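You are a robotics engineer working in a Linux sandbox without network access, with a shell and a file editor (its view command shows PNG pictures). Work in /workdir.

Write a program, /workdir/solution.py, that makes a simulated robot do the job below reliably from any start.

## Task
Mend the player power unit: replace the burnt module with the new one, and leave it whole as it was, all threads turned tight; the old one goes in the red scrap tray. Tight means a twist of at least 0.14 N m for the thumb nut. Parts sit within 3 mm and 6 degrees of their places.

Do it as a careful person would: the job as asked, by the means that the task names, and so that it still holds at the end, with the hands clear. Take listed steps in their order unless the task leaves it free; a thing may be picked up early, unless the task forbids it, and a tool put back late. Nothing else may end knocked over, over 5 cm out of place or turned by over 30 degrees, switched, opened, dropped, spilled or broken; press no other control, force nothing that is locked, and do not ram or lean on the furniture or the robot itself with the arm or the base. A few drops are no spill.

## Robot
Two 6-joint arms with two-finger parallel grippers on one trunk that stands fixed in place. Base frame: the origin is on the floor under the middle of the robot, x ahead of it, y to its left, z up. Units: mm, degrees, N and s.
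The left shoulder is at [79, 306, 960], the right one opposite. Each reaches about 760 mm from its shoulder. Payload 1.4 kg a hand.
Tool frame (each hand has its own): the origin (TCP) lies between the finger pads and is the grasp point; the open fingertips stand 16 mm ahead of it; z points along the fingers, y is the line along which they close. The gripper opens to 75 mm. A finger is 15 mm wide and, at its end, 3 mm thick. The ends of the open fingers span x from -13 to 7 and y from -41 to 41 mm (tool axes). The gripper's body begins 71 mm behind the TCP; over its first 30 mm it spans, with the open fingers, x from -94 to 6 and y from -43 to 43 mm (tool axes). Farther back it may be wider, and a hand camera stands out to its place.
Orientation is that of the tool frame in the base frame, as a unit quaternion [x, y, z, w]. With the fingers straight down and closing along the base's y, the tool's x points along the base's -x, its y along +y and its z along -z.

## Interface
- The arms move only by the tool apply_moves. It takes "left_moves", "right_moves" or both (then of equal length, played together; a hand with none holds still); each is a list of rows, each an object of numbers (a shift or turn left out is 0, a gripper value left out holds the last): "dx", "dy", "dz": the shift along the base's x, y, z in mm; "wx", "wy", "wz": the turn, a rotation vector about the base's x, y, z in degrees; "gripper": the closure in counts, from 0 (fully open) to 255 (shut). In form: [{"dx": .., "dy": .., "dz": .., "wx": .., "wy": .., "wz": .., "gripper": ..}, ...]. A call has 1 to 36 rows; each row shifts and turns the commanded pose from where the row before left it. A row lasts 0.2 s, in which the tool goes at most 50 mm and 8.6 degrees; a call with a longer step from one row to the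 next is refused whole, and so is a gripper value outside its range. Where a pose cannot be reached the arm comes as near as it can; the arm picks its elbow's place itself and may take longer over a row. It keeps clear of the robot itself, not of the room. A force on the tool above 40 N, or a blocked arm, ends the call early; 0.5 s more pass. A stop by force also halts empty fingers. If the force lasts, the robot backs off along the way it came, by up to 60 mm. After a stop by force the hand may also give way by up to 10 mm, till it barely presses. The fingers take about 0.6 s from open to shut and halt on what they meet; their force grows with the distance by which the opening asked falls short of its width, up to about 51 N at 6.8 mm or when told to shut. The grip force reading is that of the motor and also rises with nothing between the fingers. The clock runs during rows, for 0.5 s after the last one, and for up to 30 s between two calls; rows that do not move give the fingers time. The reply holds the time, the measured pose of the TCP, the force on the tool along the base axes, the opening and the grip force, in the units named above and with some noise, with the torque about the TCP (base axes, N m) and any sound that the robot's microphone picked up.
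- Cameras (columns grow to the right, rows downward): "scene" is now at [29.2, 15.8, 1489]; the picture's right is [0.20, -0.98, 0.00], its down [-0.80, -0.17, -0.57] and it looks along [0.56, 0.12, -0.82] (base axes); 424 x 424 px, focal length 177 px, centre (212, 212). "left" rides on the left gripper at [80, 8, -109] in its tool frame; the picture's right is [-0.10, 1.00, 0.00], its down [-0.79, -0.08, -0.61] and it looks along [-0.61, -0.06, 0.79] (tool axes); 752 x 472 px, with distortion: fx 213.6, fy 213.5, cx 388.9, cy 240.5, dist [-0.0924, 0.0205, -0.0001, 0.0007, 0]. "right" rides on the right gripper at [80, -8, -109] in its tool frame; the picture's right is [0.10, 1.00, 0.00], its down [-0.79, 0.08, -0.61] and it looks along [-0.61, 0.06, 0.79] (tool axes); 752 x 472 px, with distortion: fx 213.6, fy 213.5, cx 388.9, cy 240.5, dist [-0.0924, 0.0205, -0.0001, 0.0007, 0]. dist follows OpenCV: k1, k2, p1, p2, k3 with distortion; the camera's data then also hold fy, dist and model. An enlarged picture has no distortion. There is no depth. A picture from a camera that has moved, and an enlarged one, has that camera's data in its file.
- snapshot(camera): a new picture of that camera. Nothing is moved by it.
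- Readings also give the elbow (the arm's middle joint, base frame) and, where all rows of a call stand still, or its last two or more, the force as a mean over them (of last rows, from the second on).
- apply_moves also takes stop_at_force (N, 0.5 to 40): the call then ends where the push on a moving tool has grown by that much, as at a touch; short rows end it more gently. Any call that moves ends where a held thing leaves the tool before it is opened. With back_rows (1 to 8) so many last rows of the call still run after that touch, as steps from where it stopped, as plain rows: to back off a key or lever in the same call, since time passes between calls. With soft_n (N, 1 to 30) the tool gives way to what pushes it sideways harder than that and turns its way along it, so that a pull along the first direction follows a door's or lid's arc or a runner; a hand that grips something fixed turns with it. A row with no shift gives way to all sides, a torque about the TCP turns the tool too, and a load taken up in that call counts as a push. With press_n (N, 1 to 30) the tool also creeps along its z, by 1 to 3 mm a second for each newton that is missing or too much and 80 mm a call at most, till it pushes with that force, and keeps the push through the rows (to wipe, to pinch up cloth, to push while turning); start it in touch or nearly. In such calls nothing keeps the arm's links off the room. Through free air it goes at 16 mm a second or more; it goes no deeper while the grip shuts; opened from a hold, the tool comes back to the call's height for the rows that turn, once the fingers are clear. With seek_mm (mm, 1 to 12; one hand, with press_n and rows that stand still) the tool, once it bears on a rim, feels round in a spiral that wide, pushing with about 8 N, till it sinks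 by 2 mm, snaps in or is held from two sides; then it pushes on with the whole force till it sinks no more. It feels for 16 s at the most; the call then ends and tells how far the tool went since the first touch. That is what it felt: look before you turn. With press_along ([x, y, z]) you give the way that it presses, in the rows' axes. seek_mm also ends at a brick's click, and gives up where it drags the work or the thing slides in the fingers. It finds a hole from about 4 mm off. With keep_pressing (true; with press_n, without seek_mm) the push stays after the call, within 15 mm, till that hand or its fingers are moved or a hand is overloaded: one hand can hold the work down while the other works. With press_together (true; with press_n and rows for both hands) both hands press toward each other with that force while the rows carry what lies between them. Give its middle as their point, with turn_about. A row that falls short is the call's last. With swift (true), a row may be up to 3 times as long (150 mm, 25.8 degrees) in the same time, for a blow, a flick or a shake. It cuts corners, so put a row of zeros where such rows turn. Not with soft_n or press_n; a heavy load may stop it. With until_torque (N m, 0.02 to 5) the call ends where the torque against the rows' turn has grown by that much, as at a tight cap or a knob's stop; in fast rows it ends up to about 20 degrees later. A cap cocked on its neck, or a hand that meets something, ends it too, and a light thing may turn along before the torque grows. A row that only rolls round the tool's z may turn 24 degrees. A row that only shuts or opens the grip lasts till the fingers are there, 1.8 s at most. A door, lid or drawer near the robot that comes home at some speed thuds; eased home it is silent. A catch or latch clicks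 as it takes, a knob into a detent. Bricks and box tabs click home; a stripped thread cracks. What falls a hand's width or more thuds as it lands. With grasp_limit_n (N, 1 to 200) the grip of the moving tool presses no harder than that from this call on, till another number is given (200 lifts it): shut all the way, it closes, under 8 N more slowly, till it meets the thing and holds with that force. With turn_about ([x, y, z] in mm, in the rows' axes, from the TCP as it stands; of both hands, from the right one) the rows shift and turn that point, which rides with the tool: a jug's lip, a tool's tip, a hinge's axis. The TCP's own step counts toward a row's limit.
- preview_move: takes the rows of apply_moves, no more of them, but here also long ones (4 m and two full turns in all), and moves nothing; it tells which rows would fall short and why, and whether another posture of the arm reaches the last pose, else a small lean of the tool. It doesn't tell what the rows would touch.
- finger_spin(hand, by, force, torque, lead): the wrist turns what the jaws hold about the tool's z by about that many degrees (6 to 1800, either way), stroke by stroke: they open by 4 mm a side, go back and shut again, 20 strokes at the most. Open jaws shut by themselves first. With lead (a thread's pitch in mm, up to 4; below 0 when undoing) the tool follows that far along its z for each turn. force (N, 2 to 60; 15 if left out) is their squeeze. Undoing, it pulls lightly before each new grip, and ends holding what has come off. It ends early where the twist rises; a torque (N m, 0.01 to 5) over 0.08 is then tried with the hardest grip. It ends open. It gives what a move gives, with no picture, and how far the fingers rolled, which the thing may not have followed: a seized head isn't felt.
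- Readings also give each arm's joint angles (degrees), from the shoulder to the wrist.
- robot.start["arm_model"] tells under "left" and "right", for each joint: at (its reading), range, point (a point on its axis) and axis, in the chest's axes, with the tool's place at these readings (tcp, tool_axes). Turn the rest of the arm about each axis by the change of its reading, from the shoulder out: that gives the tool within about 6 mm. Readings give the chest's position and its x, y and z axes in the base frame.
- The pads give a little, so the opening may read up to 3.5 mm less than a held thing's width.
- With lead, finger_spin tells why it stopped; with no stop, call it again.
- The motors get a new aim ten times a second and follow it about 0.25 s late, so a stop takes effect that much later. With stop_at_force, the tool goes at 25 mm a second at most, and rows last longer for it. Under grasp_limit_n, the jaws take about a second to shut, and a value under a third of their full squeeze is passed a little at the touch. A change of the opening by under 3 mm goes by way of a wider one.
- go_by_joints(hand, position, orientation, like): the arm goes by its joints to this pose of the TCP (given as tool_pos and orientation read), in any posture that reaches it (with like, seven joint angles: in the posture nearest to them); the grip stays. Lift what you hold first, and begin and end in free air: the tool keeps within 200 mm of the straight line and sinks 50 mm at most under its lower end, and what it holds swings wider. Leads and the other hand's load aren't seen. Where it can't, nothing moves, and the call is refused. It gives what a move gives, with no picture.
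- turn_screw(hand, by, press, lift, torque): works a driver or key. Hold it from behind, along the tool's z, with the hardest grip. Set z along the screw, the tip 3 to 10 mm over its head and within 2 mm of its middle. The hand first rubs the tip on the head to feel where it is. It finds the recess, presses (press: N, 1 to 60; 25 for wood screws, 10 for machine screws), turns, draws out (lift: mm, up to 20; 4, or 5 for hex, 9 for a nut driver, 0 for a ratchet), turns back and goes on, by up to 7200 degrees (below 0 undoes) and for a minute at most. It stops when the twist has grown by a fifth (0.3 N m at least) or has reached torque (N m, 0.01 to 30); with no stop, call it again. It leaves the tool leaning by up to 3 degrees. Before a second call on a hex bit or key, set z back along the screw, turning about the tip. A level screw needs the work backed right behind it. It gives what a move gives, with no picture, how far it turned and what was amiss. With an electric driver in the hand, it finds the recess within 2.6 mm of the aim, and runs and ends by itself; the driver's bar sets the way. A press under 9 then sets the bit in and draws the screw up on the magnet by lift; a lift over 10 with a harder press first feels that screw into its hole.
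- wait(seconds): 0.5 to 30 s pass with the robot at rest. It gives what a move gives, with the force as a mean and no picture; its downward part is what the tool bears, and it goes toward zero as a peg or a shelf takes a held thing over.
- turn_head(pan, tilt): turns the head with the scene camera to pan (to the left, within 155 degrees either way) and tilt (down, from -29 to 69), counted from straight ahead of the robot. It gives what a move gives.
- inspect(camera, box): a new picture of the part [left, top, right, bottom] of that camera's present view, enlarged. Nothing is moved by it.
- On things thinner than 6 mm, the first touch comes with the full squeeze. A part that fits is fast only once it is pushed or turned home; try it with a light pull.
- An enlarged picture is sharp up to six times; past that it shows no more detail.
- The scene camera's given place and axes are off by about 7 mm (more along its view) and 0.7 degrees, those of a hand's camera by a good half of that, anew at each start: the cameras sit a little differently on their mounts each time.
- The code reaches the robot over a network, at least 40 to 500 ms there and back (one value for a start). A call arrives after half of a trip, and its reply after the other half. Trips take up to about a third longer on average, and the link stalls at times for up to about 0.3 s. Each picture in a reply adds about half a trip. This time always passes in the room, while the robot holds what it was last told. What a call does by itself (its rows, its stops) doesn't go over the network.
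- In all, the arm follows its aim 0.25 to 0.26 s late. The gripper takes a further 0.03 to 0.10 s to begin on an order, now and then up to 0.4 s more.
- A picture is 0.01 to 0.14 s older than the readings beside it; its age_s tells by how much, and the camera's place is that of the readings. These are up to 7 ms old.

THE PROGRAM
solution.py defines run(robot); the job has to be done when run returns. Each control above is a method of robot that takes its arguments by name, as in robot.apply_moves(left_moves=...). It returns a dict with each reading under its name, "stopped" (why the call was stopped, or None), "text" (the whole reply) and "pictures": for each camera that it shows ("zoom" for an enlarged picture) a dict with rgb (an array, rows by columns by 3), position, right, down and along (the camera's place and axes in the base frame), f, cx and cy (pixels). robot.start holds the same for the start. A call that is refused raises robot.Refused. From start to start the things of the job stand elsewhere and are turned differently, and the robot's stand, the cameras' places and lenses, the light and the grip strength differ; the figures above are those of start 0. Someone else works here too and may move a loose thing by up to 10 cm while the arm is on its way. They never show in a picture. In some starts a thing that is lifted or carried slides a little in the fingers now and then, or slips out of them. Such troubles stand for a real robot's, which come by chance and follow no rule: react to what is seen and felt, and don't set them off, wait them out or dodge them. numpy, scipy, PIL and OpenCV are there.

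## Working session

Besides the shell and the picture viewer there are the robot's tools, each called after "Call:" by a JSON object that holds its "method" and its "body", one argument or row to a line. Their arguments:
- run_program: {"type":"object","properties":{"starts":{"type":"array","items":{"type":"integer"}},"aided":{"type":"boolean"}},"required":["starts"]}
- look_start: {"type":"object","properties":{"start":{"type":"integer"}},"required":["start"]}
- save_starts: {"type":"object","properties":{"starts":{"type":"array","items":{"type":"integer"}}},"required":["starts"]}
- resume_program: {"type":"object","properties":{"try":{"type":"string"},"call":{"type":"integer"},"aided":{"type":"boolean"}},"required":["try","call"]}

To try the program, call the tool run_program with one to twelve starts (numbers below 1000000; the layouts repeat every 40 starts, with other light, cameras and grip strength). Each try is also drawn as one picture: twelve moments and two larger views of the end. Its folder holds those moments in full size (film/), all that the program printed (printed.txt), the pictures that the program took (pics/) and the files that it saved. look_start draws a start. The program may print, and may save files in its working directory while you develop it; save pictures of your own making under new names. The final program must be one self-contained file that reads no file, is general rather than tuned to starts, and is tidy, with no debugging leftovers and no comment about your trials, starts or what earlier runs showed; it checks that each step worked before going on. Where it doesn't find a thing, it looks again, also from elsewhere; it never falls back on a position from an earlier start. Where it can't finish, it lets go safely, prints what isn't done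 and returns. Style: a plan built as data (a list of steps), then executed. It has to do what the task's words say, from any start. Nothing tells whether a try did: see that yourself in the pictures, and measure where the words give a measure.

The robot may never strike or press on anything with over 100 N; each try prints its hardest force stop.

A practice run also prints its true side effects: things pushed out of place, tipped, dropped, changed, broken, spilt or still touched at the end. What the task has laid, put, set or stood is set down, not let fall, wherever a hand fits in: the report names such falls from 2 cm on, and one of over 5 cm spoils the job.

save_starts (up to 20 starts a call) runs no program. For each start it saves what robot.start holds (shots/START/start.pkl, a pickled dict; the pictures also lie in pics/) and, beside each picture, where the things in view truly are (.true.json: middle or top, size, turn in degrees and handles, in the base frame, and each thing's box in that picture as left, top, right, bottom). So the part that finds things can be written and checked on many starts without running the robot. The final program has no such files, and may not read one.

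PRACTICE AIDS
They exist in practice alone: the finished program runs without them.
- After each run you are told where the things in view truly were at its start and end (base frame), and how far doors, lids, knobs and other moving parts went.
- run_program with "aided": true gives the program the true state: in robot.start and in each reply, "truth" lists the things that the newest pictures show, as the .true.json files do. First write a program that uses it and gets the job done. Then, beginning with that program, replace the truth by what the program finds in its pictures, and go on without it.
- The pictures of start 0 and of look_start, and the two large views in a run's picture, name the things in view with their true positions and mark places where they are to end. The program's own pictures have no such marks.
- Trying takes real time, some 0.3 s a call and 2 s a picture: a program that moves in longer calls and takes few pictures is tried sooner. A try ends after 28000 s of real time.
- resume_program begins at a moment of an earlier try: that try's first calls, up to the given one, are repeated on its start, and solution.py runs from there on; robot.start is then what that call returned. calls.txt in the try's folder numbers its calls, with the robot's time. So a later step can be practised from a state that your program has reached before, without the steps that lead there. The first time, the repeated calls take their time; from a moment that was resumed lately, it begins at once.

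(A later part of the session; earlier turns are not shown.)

```bash
cd /workdir && cat src/85_job.py src/90_run.py; cat dev/harness.py dev/core.py
```

```text
# ---------------------------------------------------------------- the steps of the job

STROKE = 200.0                          # degrees that the wrist turns a nut at a time
PITCH = 0.8
STROKE_RISE = PITCH * STROKE / 360
TIGHT, TIGHT_ENOUGH = 0.22, 0.18        # N m as they read, with about 0.025 of the wrist's own friction
BEARING = 10.0                          # N on the nut, so that the unit does not turn along
PROBES = ((0, 0), (0, 0), (1.2, 0), (-1.2, 0), (0, 1.2), (0, -1.2))    # where a part feels for its mate
GAZES = ((12, 55), (24, 49), (2, 60), (12, 44))         # pan and tilt of the head


class Job(Hands):
    """Each step reads the state that it finds, so that it can be begun again after a setback."""

    def __init__(self, robot):
        super().__init__(robot)
        self.home = None                # where the unit stood
        self.gazes = cycle(GAZES)

    def recover(self):
        for arm in (self.left, self.right):
            self.withdraw(arm)
        if not self.bench.unit_found:
            self.locate_unit()

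    def locate_unit(self):
        """Find the unit with the head camera, from another angle each time, then look at it from close by."""
        bench = self.bench
        pan, tilt = next(self.gazes)
        self.link.call("turn_head", pan=pan, tilt=tilt)
        views = self.overview()
        bench.find_unit(views)
        bench.find_fixtures(views[-1])
        arm = self.go_over(apply(self.world.unit(), (0, 0, 54)), 45, self.left)
        if arm is None:
            bench.unit_found = False
            raise Setback("neither hand can get a view of the power unit")
        if not bench.held_by(arm):
            bench.see_fingers(arm)
        bench.see_unit(arm)
        return views

    def note_loose(self, views):
        """Note where the things stand that the unit and the hands have to keep clear of."""
        for thing in (self.things[name] for name in ("tray", "pad", "new module")):
            if thing.on in (None, "bench"):
                self.bench.note(thing, [views[1], views[0], views[2]])

    def survey(self):
        views = self.locate_unit()
        self.bench.find_fixtures(views[-1])
        self.note_loose(views)

    def slide_unit(self, way):
        """Slide the closed unit by the cover's knob, bearing part of its weight."""
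        arm, cover, world = self.left, self.things["cover"], self.world
        self.close_in(arm, cover, self.planner.knob_grip(world.unit(), way[-1]), cover.grip.width)
        self.shut_on(arm, cover, cover.grip.width)
        hold = inv(world.unit()) @ arm.tool()
        if self.home is None:
            self.home = world.unit()
        try:
            arm.push(-2.5)
            for T in way:
                arm.line(T @ hold, step=10, down=-2.5)
            goal = way[-1] @ hold
            arm.line(blend(pose(np.r_[arm.tool()[:2, 3], goal[2, 3]], arm.tool()[:3, :3]), goal, 1.9), step=6, down=-2.5)
            arm.push(0)
        finally:
            T = arm.tool() @ inv(hold)
            world.state[World.UNIT] = *T[:2, 3], yaw_of(T)
            world.loosen(World.UNIT, (3, 3, 2))
        arm.grip(cover.grip.width + Planner.SPARE)
        arm.shift(dz=Planner.HOVER)
        self.bench.see_unit(arm)
        if np.greater(apart(world.unit(), way[-1]), (20, 10)).any():
            raise Setback("the power unit has not come along")

    def draw_near(self):
        self.slide_unit(self.planner.working_place())

    def put_back(self):
        self.note_loose(self.overview())
        self.slide_unit(self.planner.way_home(self.home))

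    def nut_pose(self, T, turn):
        """The tool upright round a nut at this pose, turned by that much from the middle of the wrist's range."""
        return flat(*T[:3, 3], self.left.heading(T[:3, 3]) + turn) @ self.things[NUTS[0]].grip_pose()

    def see_nut(self, nut):
        """How high the nut stands over its seat."""
        self.world.loosen(World.UNIT, (1.5, 1.5, 1))
        self.bench.see_unit(self.left)
        if not any(self.bench.see(self.left, nut, slack) for slack in ((0.5, 0.5, 2, 1, 1, 0.1), (1, 1, 4, 3, 3, 0.1))):
            self.lose(nut, "does not show on its stud")
        height = self.bench.off_seat(nut)[2]
        nut.place = shifted(nut.seat.place, dz=height)
        return height

    def go_to_nut(self, nut, turn):
        T = self.bench.pose(nut)
        self.close_in(self.left, nut, inv(T) @ self.nut_pose(T, turn), nut.grip.width)

    def turn_nut(self, nut, strokes):
        """Strokes of the wrist; counted below zero they screw the nut on, and their light grip slips once it is down."""
        way = np.sign(strokes)
        for _ in range(abs(strokes)):
            self.left.settle(self.nut_pose(self.bench.pose(nut), -way * STROKE / 2), 1.5)
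            arc = [self.nut_pose(self.bench.pose(nut), way * turn) for turn in np.linspace(-STROKE / 2, STROKE / 2, 10)]
            loaded = [shifted(T, dz=min(0, 2.5 * way)) for T in arc[1:]]
            self.left.follow([nut.grip.width - 2.5, *loaded, arc[-1], nut.grip.width + 10, *arc[-2::-1]], swift=True)
            nut.place = shifted(nut.seat.place, dz=max(0, self.bench.off_seat(nut)[2] + way * STROKE_RISE))

    def unscrew(self, name):
        nut, arm = self.things[name], self.left
        if nut.on == "unit":
            self.go_to_nut(nut, -STROKE / 2)
            for _ in range(7):
                near_end = self.see_nut(nut) > nut.seat.rest - 1.2
                self.turn_nut(nut, 3)
                if near_end:
                    break
            self.see_nut(nut)
            arm.settle(self.nut_pose(self.bench.pose(nut), -STROKE / 2), 1)
            self.draw_off(nut)
        self.lay_aside(nut)

    def draw_off(self, thing):
        """Pull the thing straight up off the unit, no harder than it takes."""
        arm = self.left
        self.shut_on(arm, thing, thing.grip.width)
        held, start = inv(arm.tool()) @ self.bench.pose(thing), arm.tool()

        def rise():
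            return arm.tool()[2, 3] - start[2, 3]
        for pull in (3, 4.5, 6, 7.5, 9) if thing.seat.snaps else ():
            arm.push(-pull)
            if rise() > 3:
                break
        for height in (11, thing.seat.lift + 4):
            arm.line(shifted(start, dz=height), step=6, down=-thing.weight)
            if rise() < height - 6:
                arm.line(start, step=6, down=0)
                raise Setback(f"the {thing.name} does not come off")
        thing.on, thing.place, thing.width, arm.lead = arm.name, held, thing.grip.width, np.zeros(6)
        self.world.loosen(World.UNIT, (1, 1, 1))
        self.in_hand(arm, thing)

    def lay_aside(self, thing):
        """Leave the thing on the bench, clear of the unit."""
        for _ in range(4):
            if thing.on is None:
                self.search(thing)
            if thing.on == "bench":
                unit = Obstacles([(solid, self.bench.pose(part)) for part in self.bench.unit_parts() for solid in part.solids])
                if unit.clearance(outline_at(thing, self.bench.pose(thing))) > 7:
                    return
                self.pick_up(thing, self.left)
            self.hand_over(self.bench.arms[thing.on], thing, self.left)
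        raise Setback(f"the {thing.name} does not lie clear of the unit")

    def free(self, thing):
        """Take a part that sits on the unit into the left hand."""
        inside = thing.name in INNER_PARTS
        if inside and not self.holding:
            self.stand_back(self.left)
            self.hold_unit()
        self.close_in(self.left, thing, thing.grip_pose(lean=25 if inside else None), thing.grip.width)
        self.draw_off(thing)

    def take_off(self, name):
        thing = self.things[name]
        if thing.on == "unit":
            self.free(thing)
        self.lay_aside(thing)

    def in_tray(self, thing):
        """Whether the thing lies in the tray, as a fresh look at the tray shows."""
        bench, tray = self.bench, self.things["tray"]
        if tray.on and apart(bench.pose(tray), bench.pose(thing))[0] > 150:
            return False
        if not (tray.on and bench.see(bench.arms[thing.seen_by], tray)):
            self.search(tray)
        return (np.abs(apply(inv(bench.pose(tray)) @ bench.pose(thing), thing.middle)) < (40, 36, 22)).all()

    def scrap(self, name):
        thing, tray = self.things[name], self.things["tray"]
        if thing.on == "unit":
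            self.free(thing)
        self.stand_back(self.right)
        for _ in range(4):
            if thing.on is None or thing.on == "bench" and thing.seen_by == "scene":
                self.search(thing)
            if thing.on == "bench":
                if self.in_tray(thing):
                    return
                self.pick_up(thing, self.left)
            arm = self.bench.arms[thing.on]
            self.search(tray, arm)
            tool = self.planner.tray_spot(arm, thing)
            if tool is None:
                self.hand_over(arm, thing, self.other(arm))
                self.pick_up(thing, self.other(arm))
                continue
            self.travel(arm, shifted(tool, dz=30))
            if not self.bench.see(arm, tray):
                self.lose(tray, "does not show where it stood")
            self.lay_down(arm, thing, tool)
        raise Setback(f"the {thing.name} does not lie in the tray")

    def over_seat(self, thing, height):
        """The tool's pose that brings the held thing that high over its seat."""
        seat = self.world.unit() @ thing.seat.place
        usual = self.nut_pose(seat, STROKE / 2) if thing.name in NUTS else seat @ thing.grip_pose()
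        poses = [seat @ flat(0, 0, height, turn) @ inv(thing.place) for turn in thing.turns]
        return min(poses, key=lambda T: apart(T, usual)[1])

    def lower(self, thing):
        """Lower the held thing till it is borne; gives how high it then stands over its seat."""
        for _ in range(int(thing.seat.entry / 4) + 4):
            if self.left.sink(4) > 3 + 2.5 * thing.weight:
                break
        return self.bench.off_seat(thing)[2]

    def gauge(self, nut):
        """Touch the cover with the held nut: a picture gives its direction well, but hardly its distance."""
        arm, bench = self.left, self.bench
        inward = self.world.unit()[:3, 0] * -0.3 * nut.seat.place[0, 3]
        for height in (nut.seat.entry + 7, 4):
            arm.line(shifted(self.over_seat(nut, height), *inward))
        error = self.lower(nut)
        if abs(error) > 4:
            raise Setback(f"the {nut.name} meets the cover {error:.1f} mm from where it should")
        sight = apply(bench.pose(nut), NUT_DISC) - arm.eye()
        bench.put(nut, arm.name, shifted(bench.pose(nut), *(-error * sight / sight[2])))
        arm.shift(dz=nut.seat.entry + 8)
        arm.line(self.over_seat(nut, nut.seat.entry + 6))
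        bench.see_unit(arm)

    def offer(self, thing):
        """Bring the held thing over its mate, looking at both on the way down."""
        arm, bench, seat = self.left, self.bench, thing.seat
        self.travel(arm, self.over_seat(thing, seat.lift + 12))
        bench.see_unit(arm)
        if not self.in_hand(arm, thing):
            raise Setback(f"the {thing.name} does not show in the fingers")
        arm.settle(self.over_seat(thing, seat.entry + 9), 1.5)
        if thing.name != "cover":       # it hides the case from here on
            bench.see_unit(arm)
        self.in_hand(arm, thing)
        if thing.name in NUTS:
            self.gauge(thing)

    def rub_in(self, thing):
        """Circle the held thing on its mate under a light load, so that it drops in where it fits."""
        middle = self.over_seat(thing, self.bench.off_seat(thing)[2])
        spiral = [rot(z=angle) @ (6 * np.sin(np.radians(angle / 6)), 0, 0) for angle in range(0, 1081, 40)]
        self.left.push(1.5)
        self.left.follow([shifted(middle, *offset) for offset in spiral], down=1.5)
        return self.lower(thing)

    def press_home(self, thing):
        """Whether it snaps in under a push, and then stands a pull that is lighter than the unit."""
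        for force in (3, 5.5, 8):
            self.left.push(force)
            if "snap" in self.link.heard:
                self.left.push(-2)
                return self.bench.off_seat(thing)[2] < 3
        self.left.push(0)
        return False

    def mate(self, thing):
        """Get the thing into the left hand and put it onto its mate."""
        arm, seat = self.left, thing.seat
        self.fetch(thing, arm)
        self.stand_back(self.right)
        self.offer(thing)
        self.link.heard = ""
        for probe in PROBES:
            arm.settle(shifted(self.over_seat(thing, seat.entry + 2), *probe), 0.7)
            height = self.lower(thing)
            if height > seat.rest + 1:
                height = self.rub_in(thing)
            if arm.opening() < thing.width - GIVE or height < -4:
                break
            if height < seat.inside and (not seat.snaps or self.press_home(thing)):
                return
        raise Setback(f"the {thing.name} does not go home; it stands {height:.1f} mm over its seat")

    def fit(self, name):
        thing, arm, bench = self.things[name], self.left, self.bench
        if thing.on == "unit":
            self.free(thing)
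        self.mate(thing)
        arm.push(0.5 + thing.weight)
        self.let_go(arm, thing, "unit")
        if name != "cover":
            bench.see_unit(arm)
        if not bench.see(arm, thing, (2, 2, 2, 3, 3, 3)):
            self.lose(thing, "does not show on its seat")
        if not bench.on_seat(thing, max(2, thing.seat.entry / 2)):
            raise Setback(f"the {name} does not lie flat on its seat")
        thing.place = thing.seat.place
        bench.see_unit(arm)

    def screw_on(self, name):
        nut, arm = self.things[name], self.left
        if nut.on == "unit":
            self.go_to_nut(nut, STROKE / 2)
        else:
            self.mate(nut)
            arm.push(0.5)
            self.bench.put(nut, "unit", self.world.unit() @ shifted(nut.seat.place, dz=nut.seat.rest))
            arm.grip(nut.grip.width + 10)
        for _ in range(9):
            strokes = max(0, round(self.see_nut(nut) / STROKE_RISE)) + 1
            self.turn_nut(nut, -min(strokes, 4))
            if strokes <= 4 and self.tighten(nut) > TIGHT_ENOUGH and self.see_nut(nut) < 2:
                return arm.shift(dz=Planner.HOVER)
        if self.see_nut(nut) > nut.seat.rest - 1.2:
            arm.settle(self.nut_pose(self.bench.pose(nut), STROKE / 2), 1)
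            self.draw_off(nut)
        raise Setback(f"the {name} does not turn tight")

    def tighten(self, nut):
        """A slow turn with the hardest grip; gives the greatest twist that it met, as a mean of three readings."""
        arm, twists, turn = self.left, [0, 0, 0], 0
        arm.settle(self.nut_pose(self.bench.pose(nut), STROKE / 4), 1)
        arm.grip(0)
        arm.push(BEARING)
        start = arm.tool()
        while turn < 0.6 * STROKE and np.mean(twists[-3:]) < TIGHT:
            turn += 3 if max(twists[-2:]) > TIGHT / 2 else 9
            arm.line(turned(start, rot(z=-turn), start[:3, 3]), rows=2, down=BEARING)
            twists.append(arm.reading("ft_torque")[2])
        arm.push(0)
        arm.grip(nut.grip.width + 10)
        return np.convolve(twists, np.ones(3) / 3).max()

    def stand_clear(self):
        for arm in (self.right, self.left):
            self.stand_back(arm)

    def empty_hands(self):
        """Set down whatever is still held."""
        for arm in (self.left, self.right):
            self.withdraw(arm)
            thing = self.bench.held_by(arm)
            if thing:
                self.set_down(arm, thing, self.planner.halfway(arm, thing, arm))


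# ---------------------------------------------------------------- the plan

PLAN = [
    ("survey",),
    ("draw_near",),
    ("unscrew", "left nut"),
    ("unscrew", "right nut"),
    ("take_off", "cover"),
    ("take_off", "clamp"),
    ("take_off", "heat sink"),
    ("scrap", "burnt module"),
    ("fit", "new module"),
    ("fit", "heat sink"),
    ("fit", "clamp"),
    ("fit", "cover"),
    ("screw_on", "right nut"),
    ("screw_on", "left nut"),
    ("put_back",),
    ("stand_clear",),
]
RETREAT = [("empty_hands",), ("stand_clear",)]
ATTEMPTS = 10


def carry_out(job, step):
    """Whether the step was done, in one of several attempts."""
    for attempt in range(ATTEMPTS):
        try:
            if attempt:
                job.recover()
            getattr(job, step[0])(*step[1:])
            return True
        except Setback as setback:
            print(f"{' '.join(step)}: {setback}")
    return False


def run(robot):
    job = Job(robot)
    for index, step in enumerate(PLAN):
        if not carry_out(job, step):
            for last_step in RETREAT:
                carry_out(job, last_step)
            print("Not done:", "; ".join(" ".join(step) for step in PLAN[index:]))
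            return
    print("The power unit is mended.")
"""runs the plan with logging, state dumps per step and resume"""
from core import *
import core, traceback, sys
LOG=open('log.txt','a',buffering=1)
def log(*a): print(*a,file=LOG)
def plain(v):
    if isinstance(v,(list,tuple)): return all(plain(x) for x in v)
    if isinstance(v,(dict,set)): return all(plain(x) for x in (v.values() if isinstance(v,dict) else v))
    return v is None or isinstance(v,(np.ndarray,np.generic,float,int,str,bool))
def objects(job):
    o=dict(job=job,bench=job.bench,world=job.world,left=job.left,right=job.right); o.update(job.things); return o
STATIC={'size','paint','faces','grip','seat','turns','corners','middle','outline','name','mounts'}
def dump(job,f,**more): pickle.dump(dict(objs={n:{k:v for k,v in o.__dict__.items() if k not in STATIC and plain(v)} for n,o in objects(job).items()},**more),open(f,'wb'))
def both(*a): log('!!!!!',*a); print(*a)
core.print=both
class Dev:
    def __init__(s,robot,resume=None):
        s.r=Spy(robot); first=robot.start; s.step=0; s.n=0
        if first['t']>0:
            d=load(resume); s.r.start=load(d['start']); s.startfile=d['start']
        else:
            s.startfile=os.getcwd()+'/start.pkl'; pickle.dump(first,open(s.startfile,'wb'))
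        s.job=job=Job(s.r)
        if first['t']>0:
            job.link.readings=first; s.step=d['step']; s.r.calls=d['calls']
            for n,o in objects(job).items(): o.__dict__.update(d['objs'].get(n,{}))
        s.patch()
    def t(s): return '%5.1f #%d'%(s.job.link.readings['t'],s.r.calls)
    def patch(s):
        job=s.job; w=job.world; b=job.bench; search,learn,call=w.search,w.learn,job.link.call
        names={id(t.shape):t.name for t in job.things.values()}
        def search2(view,shape,parent,local,slack,blockers=()):
            t0=time.time(); f=search(view,shape,parent,local,slack,blockers); s.n+=1; nm=names.get(id(shape),'fingers')
            E=inv(w.camera(view))@parent(w.state)@local; d=twist(inv(E)@f.pose); tag='v%03d_%s'%(s.n,nm.replace(' ',''))
            log(s.t(),tag,view.camera[0],'sc %.2f n %d'%(f.score,f.count),'d',d[:3].round(1),d[3:].round(1),'%.1fs'%(time.time()-t0))
            back=inv(w.camera(view)); cv2.imwrite(tag+'.jpg',draw(view,[(shape,f.pose,[(x,back@T) for x,T in blockers])],sc=1))
            pickle.dump(dict(png=cv2.imencode('.png',view.rgb)[1],f=view.focal,c=view.centre,given=view.given,camera=view.camera,C=w.camera(view),E=E,fit=tuple(f),U=w.unit(),blockers=[(x,back@T) for x,T in blockers],truth=s.r.truth),open(tag+'.pkl','wb'))
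            return f
        w.search=search2
        po=b.pick_out
        def po2(view,thing,rise=None):
            t0=time.time(); S=po(view,thing,rise); T=S[0].pose if S else None; s.n+=1; tag='v%03d_find_%s'%(s.n,thing.name.replace(' ',''))
            log(s.t(),tag,view.camera[0],['%.2f %s y%.0f t%.0f'%(x.worth,x.middle.round(0),yaw_of(x.pose),tilt_of(x.pose)) for x in S],'%.1fs'%(time.time()-t0))
            cv2.imwrite(tag+'.jpg',draw(view,[] if T is None else [(thing.shape,inv(w.camera(view))@T)],sc=1))
            pickle.dump(dict(png=cv2.imencode('.png',view.rgb)[1],f=view.focal,c=view.centre,given=view.given,camera=view.camera,C=w.camera(view),U=w.unit(),truth=s.r.truth,known={n:(t.on,t.place) for n,t in b.things.items()}),open(tag+'.pkl','wb'))
            return S
        b.pick_out=po2
        def call2(name,**k):
            r=call(name,**k)
            if name in('apply_moves','finger_spin','wait'):
                arm=job.right if 'right_moves' in k or k.get('hand')=='right' else job.left; h=arm.name; T=inv(w.unit())@arm.tool()
                fr=sys._getframe(1); st=[]
                while fr and len(st)<9:
                    if fr.f_code.co_name not in('call','follow','line','<genexpr>','call2') and 'src' in fr.f_code.co_filename: st.append(fr.f_code.co_name)
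                    fr=fr.f_back
                extra=[l for l in r['text'].split('\n') if not l.startswith(('t:','left_','right_','chest','head pan','left joints','right joints','stops so','stopped in'))]
                log(s.t(),h[0],'<'.join(st[:2]),'U',(T@inv(PINCH))[:3,3].round(1),'F',r[h+'_contact_force'],*(['Mz',r[h+'_ft_torque'][2]] if 'tighten' in st else []),'op',r[h+'_opening'],('lead %.1f'%(arm.linkage.forward(arm.joints()+arm.lead)-arm.linkage.forward(arm.joints()))[2,3] if arm.lead.any() else ''),(r['stopped'] or ''),extra or '')
            return r
        job.link.call=call2
        osf=b.off_seat
        def os2(thing):
            v=osf(thing); fr=sys._getframe(1); fr.f_code.co_name!='turn_nut' and log('      off',thing.name,fr.f_code.co_name,v.round(2),'tilt %.1f'%tilt_of(b.pose(thing)),s.true(thing)); return v
        b.off_seat=os2
    TRUE={'clamp':'heat sink clamp','case':'power unit case'}
    def true(s,thing):
        tr={t['name']:t for t in s.r.truth or []}; c=tr.get('power unit case')
        if not c: return ''
        U=inv(flat(*c['centre'][:2],750,c['yaw'])); key=s.TRUE.get(thing.name,thing.name); key='nut' if 'nut' in key else key
        return [(apply(U,t['centre']).round(0).tolist(),t.get('tilt'),*([wrap(t['yaw']-c['yaw'])] if key=='nut' else [])) for n,t in tr.items() if n==key or (key in n and key!='heat sink')]
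    def save(s,tag=None):
        dump(s.job,'state%s.pkl'%(s.step if tag is None else tag),step=s.step,calls=s.r.calls,start=s.startfile)
    def go(s,upto=99,tries=1):
        job=s.job
        while s.step<min(upto,len(PLAN)):
            step=PLAN[s.step]; s.save(); log('=====',s.step,step,s.t(),time.strftime('%H:%M:%S'),'cpu %.0f'%time.process_time()); t0=time.time()
            try:
                if tries>1: ok=carry_out(job,step)
                else: getattr(job,step[0])(*step[1:]); ok=True
            except Exception as e:
                ok=False; log(traceback.format_exc()); print('step',s.step,step,s.t(),repr(e)[:200])
            if not ok: s.save('_fail'); return False
            s.step+=1
        s.save(); log('===== end',s.step,s.t()); print('reached step',s.step,s.t()); return True
def start_no(): return int(os.getcwd().split('start')[-1])
def dropper(d,plan,seed=0):
    """opens the fingers during a carry, as a slip would; plan: {(step index): number of drops}"""
    job=d.job; call=job.link.call; rng=np.random.default_rng(seed); plan=dict(plan)
    def call3(name,**k):
        h='left' if 'left_moves' in k else 'right'; arm=job.bench.arms[h]; th=job.bench.held_by(arm)
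        if name=='apply_moves' and k.get('swift') and th and plan.get(d.step,0)>0 and len(k[h+'_moves'])>3 and arm.opening()>th.width-GIVE:
            plan[d.step]-=1; rows=[dict(r) for r in k[h+'_moves']]; i=int(rng.integers(0,len(rows)-1)); rows=rows[:i+3]
            rows[i]['gripper']=counts(min(75,th.width+8)); call(name,**{h+'_moves':rows},swift=True)
            r=dict(call(name,**{h+'_moves':[{'gripper':counts(th.width-SQUEEZE)},{},{},{},{},{}]})); r['stopped']='DROP TEST row %d of %d'%(i,len(k[h+'_moves']))
            d.r.snapshot(camera='scene'); log('   DROPPED',th.name,d.true(th)); return r
        return call(name,**k)
    job.link.call=call3
"""loads the program's sources, plus dev helpers"""
import glob,pickle,os,json,time
for _f in sorted(glob.glob('/workdir/src/[0-9]*.py')): exec(compile(open(_f).read(),_f,'exec'))
np.set_printoptions(suppress=True,precision=2,linewidth=170)
def load(f): return pickle.load(open(f if f.endswith('pkl') else f+'.pkl','rb'))
def keep(view,name,world=None,**more):
    cv2.imwrite(name+'.png',view.rgb[...,::-1])
    pic=dict(rgb=view.rgb,f=view.focal,cx=view.centre[0]+.5,cy=view.centre[1]+.5,position=view.given[:3,3],right=view.given[:3,0],down=view.given[:3,1],along=view.given[:3,2])
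    pickle.dump(dict(pic=pic,camera=view.camera,C=None if world is None else world.camera(view),U=None if world is None else world.unit(),state=None if world is None else world.state,**more),open(name+'.pkl','wb'))
def box_points(T,x0,x1,y0,y1,z0,z1): return apply(T,[(x,y,z) for x in(x0,x1) for y in(y0,y1) for z in(z0,z1)])
def draw(view,items,f=None,sc=1.5):
    im=cv2.resize(view.rgb[...,::-1].copy(),None,fx=sc,fy=sc,interpolation=cv2.INTER_CUBIC)
    for shape,T,*bl in items:
        e=shape.visible(T,*bl)
        for u in view.project(apply(T,e[:,0])):
            if np.abs(u).max()<5000: cv2.circle(im,tuple(int(x) for x in (u+.5)*sc),1,(0,255,0),-1)
    if view.camera!='scene': im=np.ascontiguousarray(im[::-1,::-1])
    if f: cv2.imwrite(f,im)
    return im
def sheet(ims,cols,f='/workdir/v.png',sc=1):
    h=max(i.shape[0] for i in ims); w=max(i.shape[1] for i in ims); rows=-(-len(ims)//cols); M=np.zeros((rows*h,cols*w,3),np.uint8)
    for k,i in enumerate(ims): M[k//cols*h:k//cols*h+i.shape[0],k%cols*w:k%cols*w+i.shape[1]]=i
    cv2.imwrite(f,cv2.resize(M,None,fx=sc,fy=sc,interpolation=cv2.INTER_AREA))
def rectify(view,T,z,x0,x1,y0,y1,s,grid=10):
    X,Y=np.meshgrid(np.arange(x0,x1,1/s),np.arange(y1,y0,-1/s))
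    uv=view.project(apply(T,np.stack([X,Y,X*0+z],-1))).astype(np.float32)
    im=cv2.remap(view.rgb[...,::-1].copy(),uv[...,0],uv[...,1],cv2.INTER_CUBIC)
    if grid:
        for x in range(int(np.ceil(x0/grid))*grid,int(x1),grid):
            u=int(round((x-x0)*s)); im[::4,u]=(0,255,0); cv2.putText(im,str(x),(u+1,12),0,.4,(0,255,255))
        for y in range(int(np.ceil(y0/grid))*grid+grid,int(y1),grid):
            v=int(round((y1-y)*s)); im[v,::4]=(0,255,0); cv2.putText(im,str(y),(1,v-2),0,.4,(0,255,255))
    return im
def brief(arm,tag=''):
    r=arm.link.readings; h=arm.name; T=inv(arm.world.unit())@arm.tool()
    extra=[l for l in r['text'].split('\n') if not l.startswith(('t:','left_','right_','chest','head pan','left joints','right joints','stops so','stopped in'))]
    print(tag,'t',r['t'],h[0],'U',T[:3,3],rotvec(T[:3,:3]@np.diag([-1,1,-1])).round(1),'F',r[h+'_contact_force'],'M',r[h+'_ft_torque'],'op',r[h+'_opening'],r[h+'_gripper_force'],(r['stopped'] or '')[:70],extra or '')
def tell(truth,*names):
    for t in truth or []:
        if any(n in t['name'] for n in names): print('   ',t['name'],t.get('centre'),t.get('yaw'),t.get('tilt'),t.get('foot_top_z'),{k:v for k,v in t.items() if k not in('name','centre','size','yaw','tilt','foot_top_z','box')} or '')
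class Spy:
    """keeps the newest truth"""
    def __init__(s,robot): s._r=robot; s.start=robot.start; s.Refused=robot.Refused; s.truth=robot.start.get('truth'); s.calls=0
    def __getattr__(s,n):
        f=getattr(s._r,n)
        def g(**k):
            r=f(**k); s.calls+=1
            if r.get('truth'): s.truth=r['truth']
            return r
        return g
```

Call:
{"method": "run_program", "body": {
  "starts": [25,29,13,23,1,4],
  "aided": true
}}

```text
start 25: the program ran to its end; ended at 547 s after 364 calls; force stops 0; side effects: none; picture: runs/039_start25/film.png
truly, at the start (base frame, mm): power unit case middle [414.0, 43.0, 780.0], turned -83.0 degrees; vented cover middle [414.0, 43.0, 793.0], turned -83.0 degrees; new module middle [542.0, -243.0, 760.0], turned -130.0 degrees; thumb nut middle [404.0, 121.0, 809.0], turned -83.0 degrees; thumb nut middle [424.0, -34.0, 809.0], turned -83.0 degrees; red scrap tray top [414.0, -193.0, 754.0], turned 51.0 degrees; scrap tray middle [414.0, -193.0, 760.0], turned 51.0 degrees; parts pad middle [514.0, -204.0, 754.0], turned -90.0 degrees
truly, at the end (base frame, mm): power unit case middle [409.0, 226.0, 780.0], turned -96.0 degrees; vented cover middle [409.0, 226.0, 793.0], turned -96.0 degrees; new module middle [446.0, 365.0, 760.0], turned -81.0 degrees; thumb nut middle [417.0, 303.0, 809.0], turned -96.0 degrees; thumb nut middle [401.0, 148.0, 809.0], turned -96.0 degrees; red scrap tray top [414.0, -193.0, 754.0], turned 51.0 degrees; desoldering pump middle [720.0, 428.0, 759.0], turned -34.0 degrees; power unit leaflet middle [432.0, -523.0, 883.0], turned -90.0 degrees; tweezers leg middle [764.0, 259.0, 755.0], turned to -0.0 degrees (shut 0.0, open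 4.0); steel tweezers middle [753.0, 258.0, 751.0], turned -173.0 degrees; scrap tray middle [414.0, -193.0, 760.0], turned 51.0 degrees; blue thread tape middle [805.0, 479.0, 756.0], turned -90.0 degrees; red test probe middle [796.0, 204.0, 755.0], turned -155.0 degrees; steel rule middle [761.0, 128.0, 751.0], turned -172.0 degrees; narrow ribbon cable middle [796.0, 557.0, 756.0], turned to 2.0 degrees (shut -12.0, open 80.0); power supply board middle [840.0, 310.0, 761.0], turned -14.0 degrees
truly, parts that move: meter dial turns from 0 (shut) to 180 (open) degrees: 90 at the start, 90 to 90 on the way, 90 at the end; tweezers leg turns from 0 (shut) to 4 (open) degrees: -0 at the start, -0 to -0 on the way, -0 at the end; pump release button slides from 0 (shut) to 2 (open) mm: -0 at the start, -0 to -0 on the way, -0 at the end; narrow ribbon cable turns from -12 (shut) to 80 (open) degrees: 2 at the start, 2 to 2 on the way, 2 at the end
get new module: the new module does not come into a good grip
get new module: the new module does not come into a good grip
get new module: the new module does not come into a good grip
get new module: the new module does not come into a good grip

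start 29: the program ran to its end; ended at 531 s after 347 calls; force stops 0; side effects: none; picture: runs/039_start29/film.png
truly, at the start (base frame, mm): power unit case middle [436.0, 122.0, 780.0], turned -78.0 degrees; heat sink middle [426.0, 140.0, 781.0], turned -78.0 degrees; vented cover middle [436.0, 122.0, 793.0], turned -78.0 degrees; new module middle [533.0, -149.0, 760.0], turned 16.0 degrees; thumb nut middle [419.0, 198.0, 809.0], turned -78.0 degrees; thumb nut middle [453.0, 46.0, 809.0], turned -78.0 degrees; red scrap tray top [429.0, -64.0, 754.0], turned -92.0 degrees; scrap tray middle [429.0, -64.0, 760.0], turned -92.0 degrees; parts pad middle [515.0, -104.0, 754.0], turned -90.0 degrees; power unit leaflet middle [413.0, -400.0, 883.0], turned -91.0 degrees; soldering iron middle [668.0, -205.0, 789.0], turned 0.0 degrees
truly, at the end (base frame, mm): power unit case middle [433.0, 227.0, 780.0], turned -95.0 degrees; heat sink middle [429.0, 247.0, 781.0], turned -95.0 degrees; vented cover middle [433.0, 227.0, 793.0], turned -95.0 degrees; new module middle [448.0, 371.0, 760.0], turned 100.0 degrees; thumb nut middle [439.0, 304.0, 809.0], turned -95.0 degrees; thumb nut middle [426.0, 149.0, 809.0], turned -95.0 degrees; red scrap tray top [429.0, -64.0, 754.0], turned -92.0 degrees; power unit leaflet middle [413.0, -400.0, 883.0], turned -91.0 degrees; desoldering pump middle [720.0, 528.0, 759.0], turned -34.0 degrees; tweezers leg middle [764.0, 360.0, 755.0], turned to -0.0 degrees (shut 0.0, open 4.0); steel tweezers middle [753.0, 358.0, 751.0], turned -173.0 degrees; steel rule middle [761.0, 229.0, 751.0], turned -172.0 degrees; player front panel middle [722.0, 122.0, 789.0], turned -5.0 degrees; red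 test probe middle [796.0, 304.0, 755.0], turned -155.0 degrees; red lead plug middle [777.0, 192.0, 791.0], turned -113.0 degrees; black test probe middle [802.0, 285.0, 755.0], turned -155.0 degrees
truly, parts that move: tweezers leg turns from 0 (shut) to 4 (open) degrees: -0 at the start, -0 to -0 on the way, -0 at the end; pump release button slides from 0 (shut) to 2 (open) mm: -0 at the start, -0 to -0 on the way, -0 at the end; pump plunger slides from 0 (shut) to 36 (open) mm: -0 at the start, -0 to -0 on the way, -0 at the end
get new module: the new module does not come into a good grip
get new module: the new module does not come into a good grip
get new module: the new module does not come into a good grip
get new module: the new module does not come into a good grip

start 13: the program ran to its end; ended at 379 s after 157 calls; force stops 0; side effects: none; picture: runs/039_start13/film.png
truly, at the start (base frame, mm): power unit case middle [537.0, 145.0, 780.0], turned -116.0 degrees; vented cover middle [537.0, 145.0, 793.0], turned -116.0 degrees; new module middle [569.0, -106.0, 757.0], turned 78.0 degrees; thumb nut middle [503.0, 75.0, 809.0], turned -116.0 degrees; red scrap tray top [490.0, -75.0, 754.0], turned -90.0 degrees; scrap tray middle [490.0, -75.0, 760.0], turned -90.0 degrees; parts pad middle [615.0, -55.0, 754.0], turned -90.0 degrees
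truly, at the end (base frame, mm): power unit case middle [467.0, 218.0, 780.0], turned -96.0 degrees; vented cover middle [467.0, 218.0, 793.0], turned -96.0 degrees; new module middle [484.0, -77.0, 761.0], turned 29.0 degrees; thumb nut middle [476.0, 295.0, 809.0], turned -96.0 degrees; thumb nut middle [458.0, 140.0, 809.0], turned -96.0 degrees; red scrap tray top [490.0, -75.0, 754.0], turned -90.0 degrees; power unit leaflet middle [539.0, -375.0, 883.0], turned -90.0 degrees
truly, parts that move: top grey drawer unit drawer slides from 0 (shut) to 455 (open) mm: 0 at the start, 0 to 0 on the way, 0 at the end; meter dial turns from 0 (shut) to 180 (open) degrees: 90 at the start, 90 to 90 on the way, 90 at the end; tweezers leg turns from 0 (shut) to 4 (open) degrees: -0 at the start, -0 to -0 on the way, -0 at the end; narrow ribbon cable turns from -12 (shut) to 80 (open) degrees: 2 at the start, 2 to 2 on the way, 2 at the end; wide ribbon cable turns from -12 (shut) to 80 (open) degrees: -0 at the start, -0 to -0 on the way, -0 at the end
scrap new module: the tray is not to be found
reached step 6 378.7 #157

start 23: the program ran to its end; ended at 198 s after 79 calls; force stops 0; side effects: none; picture: runs/039_start23/film.png
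truly, at the start (base frame, mm): power unit case middle [474.0, 182.0, 780.0], turned -39.0 degrees; vented cover middle [474.0, 182.0, 793.0], turned -39.0 degrees; new module middle [536.0, -120.0, 757.0], turned 75.0 degrees; thumb nut middle [414.0, 231.0, 809.0], turned -39.0 degrees; thumb nut middle [535.0, 133.0, 809.0], turned -39.0 degrees; red scrap tray top [440.0, -75.0, 754.0], turned -90.0 degrees; scrap tray middle [440.0, -75.0, 760.0], turned -90.0 degrees; parts pad middle [565.0, -55.0, 754.0], turned -90.0 degrees; power unit leaflet middle [489.0, -375.0, 883.0], turned -90.0 degrees
truly, at the end (base frame, mm): power unit case middle [422.0, 226.0, 780.0], turned -96.0 degrees; vented cover middle [422.0, 226.0, 793.0], turned -96.0 degrees; new module middle [436.0, -74.0, 761.0], turned -46.0 degrees; thumb nut middle [430.0, 304.0, 809.0], turned -96.0 degrees; thumb nut middle [414.0, 149.0, 809.0], turned -96.0 degrees; red scrap tray top [440.0, -75.0, 754.0], turned -90.0 degrees; power unit leaflet middle [489.0, -376.0, 883.0], turned -90.0 degrees; scrap tray middle [440.0, -75.0, 760.0], turned -90.0 degrees
reached step 6 198.4 #79

start 1: the program ran to its end; ended at 238 s after 104 calls; force stops 0; side effects: none; picture: runs/039_start1/film.png
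truly, at the start (base frame, mm): power unit case middle [401.0, 130.0, 780.0], turned -71.0 degrees; heat sink middle [389.0, 147.0, 781.0], turned -71.0 degrees; vented cover middle [401.0, 130.0, 793.0], turned -71.0 degrees; new module middle [479.0, -115.0, 757.0], turned -117.0 degrees; thumb nut middle [376.0, 204.0, 809.0], turned -71.0 degrees; thumb nut middle [426.0, 56.0, 809.0], turned -71.0 degrees; red scrap tray top [369.0, -72.0, 754.0], turned -71.0 degrees; scrap tray middle [369.0, -72.0, 760.0], turned -71.0 degrees; parts pad middle [465.0, -55.0, 754.0], turned -90.0 degrees; power unit leaflet middle [373.0, -362.0, 883.0], turned -92.0 degrees; soldering iron middle [618.0, -155.0, 789.0], turned 0.0 degrees; player front panel middle [672.0, 172.0, 789.0], turned -5.0 degrees; solder reel middle [586.0, -228.0, 761.0], turned 0.0 degrees; large cross screwdriver middle [624.0, 126.0, 795.0], turned -178.0 degrees; iron stand middle [629.0, -155.0, 779.0], turned -90.0 degrees
truly, at the end (base frame, mm): power unit case middle [396.0, 231.0, 780.0], turned -95.0 degrees; vented cover middle [396.0, 231.0, 793.0], turned -95.0 degrees; new module middle [376.0, -77.0, 761.0], turned -9.0 degrees; thumb nut middle [402.0, 309.0, 809.0], turned -95.0 degrees; thumb nut middle [389.0, 153.0, 809.0], turned -95.0 degrees; red scrap tray top [369.0, -72.0, 754.0], turned -71.0 degrees; power unit leaflet middle [378.0, -370.0, 883.0], turned -93.0 degrees; scrap tray middle [369.0, -72.0, 760.0], turned -71.0 degrees
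truly, parts that move: tweezers leg turns from 0 (shut) to 4 (open) degrees: -0 at the start, -0 to -0 on the way, -0 at the end
scrap new module: the left arm stopped in row 8 (left hand): the held thing left the tool; the commanded pose is now the measured one
reached step 6 238.2 #104

start 4: the program ran to its end; ended at 214 s after 79 calls; force stops 0; side effects: none; picture: runs/039_start4/film.png
truly, at the start (base frame, mm): power unit case middle [479.0, 111.0, 780.0], turned -123.0 degrees; heat sink middle [485.0, 131.0, 781.0], turned -123.0 degrees; vented cover middle [479.0, 111.0, 793.0], turned -123.0 degrees; new module middle [572.0, -168.0, 757.0], turned 180.0 degrees; thumb nut middle [522.0, 176.0, 809.0], turned -123.0 degrees; thumb nut middle [437.0, 46.0, 809.0], turned -123.0 degrees; red scrap tray top [467.0, -128.0, 754.0], turned -66.0 degrees; scrap tray middle [467.0, -128.0, 760.0], turned -66.0 degrees; parts pad middle [565.0, -105.0, 754.0], turned -90.0 degrees
truly, at the end (base frame, mm): power unit case middle [436.0, 225.0, 780.0], turned -94.0 degrees; heat sink middle [432.0, 245.0, 781.0], turned -94.0 degrees; vented cover middle [436.0, 225.0, 793.0], turned -94.0 degrees; new module middle [457.0, -133.0, 761.0], turned -47.0 degrees; thumb nut middle [441.0, 303.0, 809.0], turned -94.0 degrees; thumb nut middle [432.0, 147.0, 809.0], turned -94.0 degrees; red scrap tray top [468.0, -129.0, 754.0], turned -66.0 degrees; power unit leaflet middle [489.0, -425.0, 883.0], turned -90.0 degrees; scrap tray middle [468.0, -129.0, 760.0], turned -66.0 degrees
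reached step 6 213.9 #79
```

```bash
cd /workdir && ls runs/039_start25 | head -30; grep -n -v "^ .*off " runs/039_start25/log.txt | cut -c1-190 | sed -n 25,130p
```

```text
calls.txt
film
film.png
log.txt
pics
printed.txt
solution.py
start.pkl
state0.pkl
state1.pkl
state2.pkl
state3.pkl
state_fail.pkl
v001_find_cover.jpg
v001_find_cover.pkl
v002_cover.jpg
v002_cover.pkl
v003_fingers.jpg
v003_fingers.pkl
v004_cover.jpg
v004_cover.pkl
v005_find_tray.jpg
v005_find_tray.pkl
v006_find_pad.jpg
v006_find_pad.pkl
v007_find_newmodule.jpg
v007_find_newmodule.pkl
v008_cover.jpg
v008_cover.pkl
v009_cover.jpg
25: 58.3 #23 l push<slide_unit U [-181.9   21.9   58.4] F [-0.2, -1.4, -0.2] op 43.4   
26: 59.3 #24 l grip<slide_unit U [-0.7  0.7 58.4] F [0.2, 0.0, -0.2] op 57.6 lead 1.1  
27: 60.6 #25 l shift<slide_unit U [ 0.1  1.3 90.5] F [2.1, 0.1, 0.8] op 57.6   
28: 60.6 #26 v010_cover l sc 0.99 n 525 d [ 0.   0.3 -0.9] [-0.3  0.2 -0.2] 1.0s
29:===== 2 ('tie',)  60.6 #26 21:49:43 cpu 34
30: 65.5 #27 l travel<stand_back U [-189.4 -179.2  225.7] F [0.2, 0.1, 0.3] op 57.6   
31: 71.9 #28 r travel<go_over U [ 16.8  -7.6 135. ] F [-1.2, -0.5, 0.3] op 49.8   
32: 71.9 #29 v011_fingers r sc 0.97 n 114 d [-1.   2.5  1.8] [-0.1  0.  -0.2] 0.5s
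33: 71.9 #30 v012_cover r sc 0.95 n 540 d [12.5 17.5 -5. ] [ 0.1 -2.7  1.7] 5.6s
34:===== 3 ('get', 'new module')  71.9 #30 21:50:10 cpu 39
35: 80.9 #31 r travel<go_over U [496.5  -5.4 138.9] F [2.2, 0.3, -0.1] op 49.8   
36: 80.9 #32 v013_find_newmodule r ['0.86 [ 533. -230.  760.] y51 t90'] 6.7s
37: 88.6 #33 r travel<go_over U [470.7  77.6 187.2] F [-0.5, -0.4, -0.3] op 49.8   
38: 88.6 #34 v014_find_newmodule r ['0.76 [ 540. -228.  761.] y52 t90'] 4.6s
39: 88.6 #35 v015_newmodule r sc 0.83 n 98 d [ 0.1 -0.5  0.1] [ 1.4  0.  -0.8] 2.9s
41: 98.0 #36 r travel<stand_back U [ 596.8 -167.1  225.7] F [0.0, -0.8, -0.3] op 49.8   
42:102.9 #37 r travel<close_in U [451.2 166.5  50.4] F [-2.3, -0.2, -0.4] op 45.8   
43:102.9 #38 v016_newmodule r sc 0.92 n 100 d [1.8 0.3 5.7] [-0.1 -0.3 -0.4] 2.8s
44:106.5 #39 r settle<close_in U [451.6 166.4  29.7] F [-2.1, -0.1, 0.1] op 45.8   
45:106.5 #40 v017_newmodule r sc 0.85 n 96 d [ 0.4 -0.6  0.5] [ 0.2  0.1 -0.2] 1.0s
46:108.8 #41 r settle<close_in U [450.5 167.8  19.4] F [-0.6, 0.2, 0.0] op 45.8   
47:109.7 #42 r grip<shut_on U [450.2 170.3  19. ] F [-2.6, 0.2, -0.2] op 30.8   
48:110.7 #43 r shift<pick U [451.7 168.7  31.8] F [-0.8, 0.7, -1.7] op 30.8   
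49:110.7 #44 v018_newmodule r sc 0.71 n 77 d [-0.1  0.   0.4] [ 0.  -0.  -0.1] 0.3s
50:116.0 #45 r travel<set_down U [142.   29.6  42.4] F [-2.4, -0.9, 0.8] op 30.8   
51:116.0 #46 v019_newmodule r sc 0.93 n 75 d [ 0.  -0.   1.3] [-1.4  0.1  0.2] 0.8s
52:117.7 #47 r set_down<lay_down U [145.9  28.4  21.7] F [-2.1, -2.5, -0.3] op 30.8   
53:118.7 #48 r sink<set_down U [146.2  28.8  21. ] F [-1.4, -1.6, 4.8] op 30.8   
54:119.9 #49 r push<set_down U [145.1  28.7  21.6] F [0.4, 0.9, 3.0] op 30.8 lead -2.0  
55:121.0 #50 r grip<let_go U [145.2  27.9  20.3] F [-0.5, 0.4, 0.1] op 45.9 lead -2.5  
56:122.4 #51 r shift<let_go U [145.3  28.1  51. ] F [-0.3, 0.1, 0.1] op 45.9   
57:122.4 #52 v020_newmodule r sc 0.91 n 100 d [ 0.6  1.9 -1.5] [ 1.3 -0.5  0.1] 3.4s
58:129.9 #53 r travel<stand_back U [ 594.9 -165.3  227.8] F [1.1, 0.0, 0.0] op 45.9   
59:135.1 #54 l travel<close_in U [145.7  27.   54.2] F [0.3, -0.4, 0.1] op 45.6   
60:135.1 #55 v021_newmodule l sc 0.97 n 100 d [-3.8 -0.4  0.4] [-0.3 -0.4 -0.2] 2.7s
61:139.0 #56 l settle<close_in U [145.8  29.2  27.6] F [-0.6, 0.4, -0.7] op 45.6   
62:139.8 #57 l settle<close_in U [148.5  33.1  29.9] F [-0.1, 0.2, -1.3] op 45.6   
63:140.6 #58 l settle<close_in U [146.6  33.4  31.5] F [-1.0, 0.1, 0.1] op 45.6   
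64:141.4 #59 l settle<close_in U [146.5  31.6  32. ] F [-1.3, 0.1, 0.0] op 45.6   
65:141.4 #60 v022_newmodule l sc 0.93 n 100 d [-0.9  0.2 -1.8] [0. 0. 0.] 1.6s
66:144.4 #61 l settle<close_in U [148.5  34.   20.7] F [-0.2, -0.4, 0.2] op 45.6   
67:145.2 #62 l settle<close_in U [147.5  30.8  19. ] F [0.1, 0.2, 0.2] op 45.6   
68:146.3 #63 l grip<shut_on U [146.4  31.5  19.1] F [2.1, -0.8, 2.4] op 31.0   
69:147.3 #64 l shift<pick U [146.2  31.3  34.1] F [-1.9, 0.8, 0.7] op 31.0   
70:147.3 #65 v023_newmodule l sc 0.93 n 74 d [-0.1  0.6 -0.1] [-1.1 -0.4  0.2] 0.4s
71:147.3 #66 v024_newmodule l sc 0.93 n 73 d [-0.3  0.2 -0.2] [ 0.1 -0.1 -0. ] 0.4s
72:155.8 #67 l travel<set_down U [-141.4   28.2   34.9] F [-2.3, -0.3, -0.3] op 31.0   
73:155.8 #68 v025_newmodule l sc 0.92 n 79 d [ 0.6 -2.3 -0.8] [0.  0.1 0. ] 0.6s
74:157.3 #69 l set_down<lay_down U [-143.1   29.6   24.7] F [0.6, -0.4, -0.3] op 31.0   
75:158.4 #70 l sink<set_down U [-145.1   28.5   17.9] F [0.6, -0.5, 2.4] op 31.0   
76:159.4 #71 l sink<set_down U [-143.4   29.1   17.7] F [-1.4, -0.8, 7.5] op 31.0   
77:160.6 #72 l push<set_down U [-144.8   28.9   18.3] F [-1.3, 0.6, 0.9] op 31.0 lead -1.1  
78:161.6 #73 l grip<let_go U [-144.9   29.2   18.4] F [-0.1, 0.1, 0.2] op 46.0 lead -1.7  
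79:163.0 #74 l shift<let_go U [-146.1   30.9   55.2] F [-0.2, -0.4, -0.2] op 46.0   
80:163.0 #75 v026_newmodule l sc 0.92 n 100 d [1.5 0.7 0.7] [ 0.4 -0.1  0.8] 2.8s
81:168.8 #76 l travel<stand_back U [-189.2 -176.7  225.9] F [0.2, 0.9, 0.6] op 46.0   
82:172.3 #77 l travel<close_in U [-142.7   28.5   52.8] F [0.1, 0.4, 0.7] op 46.0   
83:172.3 #78 v027_newmodule l sc 0.92 n 100 d [-1.3 -0.4  0. ] [ 0.2 -0.1  0.1] 2.2s
84:174.7 #79 l settle<close_in U [-142.2   23.3   27.3] F [0.2, 0.3, -0.7] op 46.0   
85:175.5 #80 l settle<close_in U [-145.1   23.8   29.7] F [-0.7, 0.2, 0.1] op 46.0   
86:176.3 #81 l settle<close_in U [-144.1   24.9   29.5] F [0.7, 0.1, -0.1] op 46.0   
87:176.3 #82 v028_newmodule l sc 0.92 n 101 d [0.  0.  0.2] [0.3 0.2 0. ] 1.3s
88:178.8 #83 l settle<close_in U [-143.9   24.4   17. ] F [-0.4, -0.6, 0.7] op 46.0   
89:179.6 #84 l settle<close_in U [-142.9   24.9   17.6] F [1.9, -0.2, -0.2] op 46.0   
90:180.4 #85 l settle<close_in U [-144.8   24.5   17.1] F [0.2, 0.5, 0.5] op 46.0   
91:181.2 #86 l settle<close_in U [-144.3   25.    18.1] F [-0.2, 0.9, -0.7] op 46.0   
92:182.2 #87 l grip<shut_on U [-144.8   25.9   18.3] F [-0.4, 0.3, 0.5] op 30.9   
93:183.3 #88 l shift<pick U [-144.6   25.4   33. ] F [-0.7, -0.6, -1.0] op 30.9   
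94:183.3 #89 v029_newmodule l sc 0.92 n 73 d [ 0.3 -0.3  0.5] [-0.8 -0.1 -0.2] 0.3s
95:183.3 #90 v030_newmodule l sc 0.92 n 72 d [0.1 0.2 0.1] [ 0.2 -0.1 -0. ] 0.4s
96:186.7 #91 l travel<set_down U [-143.    25.8   37.2] F [0.9, -0.5, -0.7] op 30.9   
97:186.7 #92 v031_newmodule l sc 0.92 n 73 d [-0.  -0.1 -0.3] [-0.1 -0.1  0.1] 0.3s
98:188.3 #93 l set_down<lay_down U [-144.2   27.2   25.1] F [0.5, -0.7, 1.1] op 30.9   
99:189.3 #94 l sink<set_down U [-143.9   25.7   18.2] F [-1.0, 0.1, 2.5] op 30.9   
100:190.3 #95 l sink<set_down U [-144.2   25.9   17.9] F [-0.5, -0.1, 4.4] op 30.9   
101:191.5 #96 l push<set_down U [-144.    26.    18.2] F [-1.0, -0.7, 1.0] op 30.9 lead -1.1  
102:192.5 #97 l grip<let_go U [-144.    25.8   15.8] F [-0.2, 0.1, -0.1] op 46.2 lead -1.4  
103:193.9 #98 l shift<let_go U [-144.    26.4   50.4] F [0.8, 0.2, -0.8] op 46.2   
104:193.9 #99 v032_newmodule l sc 0.92 n 100 d [ 0.2 -0.7  1.3] [ 0.6 -0.1  0.8] 1.2s
105:198.9 #100 l travel<stand_back U [-184.7 -175.8  227.1] F [-0.1, -0.6, 0.7] op 46.2   
106:202.3 #101 l travel<close_in U [-145.6   24.4   51. ] F [0.1, 0.8, 0.4] op 46.2   
107:202.3 #102 v033_newmodule l sc 0.92 n 100 d [-1.2 -0.5 -0. ] [ 0.3 -0.1  0.1] 1.1s
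108:204.6 #103 l settle<close_in U [-143.4   25.2   28.5] F [-1.2, 0.9, -0.2] op 46.2   
109:204.6 #104 v034_newmodule l sc 0.92 n 101 d [-0.9  0.   0.3] [ 0.4  0.1 -0.1] 1.0s
110:206.9 #105 l settle<close_in U [-143.5   26.8   18.9] F [-1.0, -0.5, -0.3] op 46.2   
111:207.9 #106 l grip<shut_on U [-143.8   29.2   19.2] F [-0.1, -0.5, 0.2] op 31.0   
112:208.9 #107 l shift<pick U [-143.5   29.3   33.4] F [0.2, 0.1, -0.9] op 31.0   
113:208.9 #108 v035_newmodule l sc 0.92 n 75 d [0.3 0.  1. ] [-0.8 -0.  -0.1] 0.3s
114:208.9 #109 v036_newmodule l sc 0.91 n 75 d [0.  0.1 0.1] [ 0.3 -0.   0. ] 0.2s
115:212.1 #110 l travel<set_down U [-143.7   29.3   36.9] F [2.1, 1.3, -0.8] op 31.0   
116:212.1 #111 v037_newmodule l sc 0.92 n 73 d [0.1 0.2 0.4] [-0.1  0.   0. ] 0.4s
117:213.9 #112 l set_down<lay_down U [-143.9   28.6   25. ] F [-0.2, -0.5, -0.5] op 31.0   
118:214.9 #113 l sink<set_down U [-143.6   27.8   19. ] F [0.0, 0.4, 2.0] op 31.0   
119:215.9 #114 l sink<set_down U [-143.9   27.7   18.5] F [0.2, 0.1, 5.8] op 31.0   
120:217.1 #115 l push<set_down U [-143.8   27.8   19.1] F [-0.5, -0.6, 1.9] op 31.0 lead -1.1  
121:218.1 #116 l grip<let_go U [-144.    27.8   19. ] F [-0.3, -0.5, 1.1] op 45.8 lead -1.7  
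122:219.5 #117 l shift<let_go U [-142.7   25.6   53.6] F [-0.3, 0.7, -0.5] op 45.8   
123:219.5 #118 v038_newmodule l sc 0.92 n 100 d [-0.4  0.6  0.2] [ 0.5 -0.3  0.7] 1.2s
124:!!!!! get new module: the new module does not come into a good grip
125:221.9 #119 l withdraw<recover U [-142.1   27.3   89. ] F [-1.1, -0.4, 0.4] op 45.8   
126:224.7 #120 l travel<stand_back U [-186.3 -173.4  223.6] F [1.3, -0.3, 1.2] op 45.8   
127:228.2 #121 l travel<close_in U [-146.    21.9   53.9] F [0.1, -0.5, 0.0] op 45.8   
128:228.2 #122 v039_newmodule l sc 0.92 n 100 d [-1.  -0.5 -0.6] [ 0.3 -0.   0.1] 1.1s
129:230.8 #123 l settle<close_in U [-141.5   27.    29.4] F [-0.6, 1.2, 1.6] op 45.8   
130:230.8 #124 v040_newmodule l sc 0.92 n 101 d [-0.3 -0.4  0.4] [0.2 0.1 0.1] 1.0s
131:233.2 #125 l settle<close_in U [-143.1   27.6   17.3] F [0.0, 0.6, -0.8] op 45.8   
```

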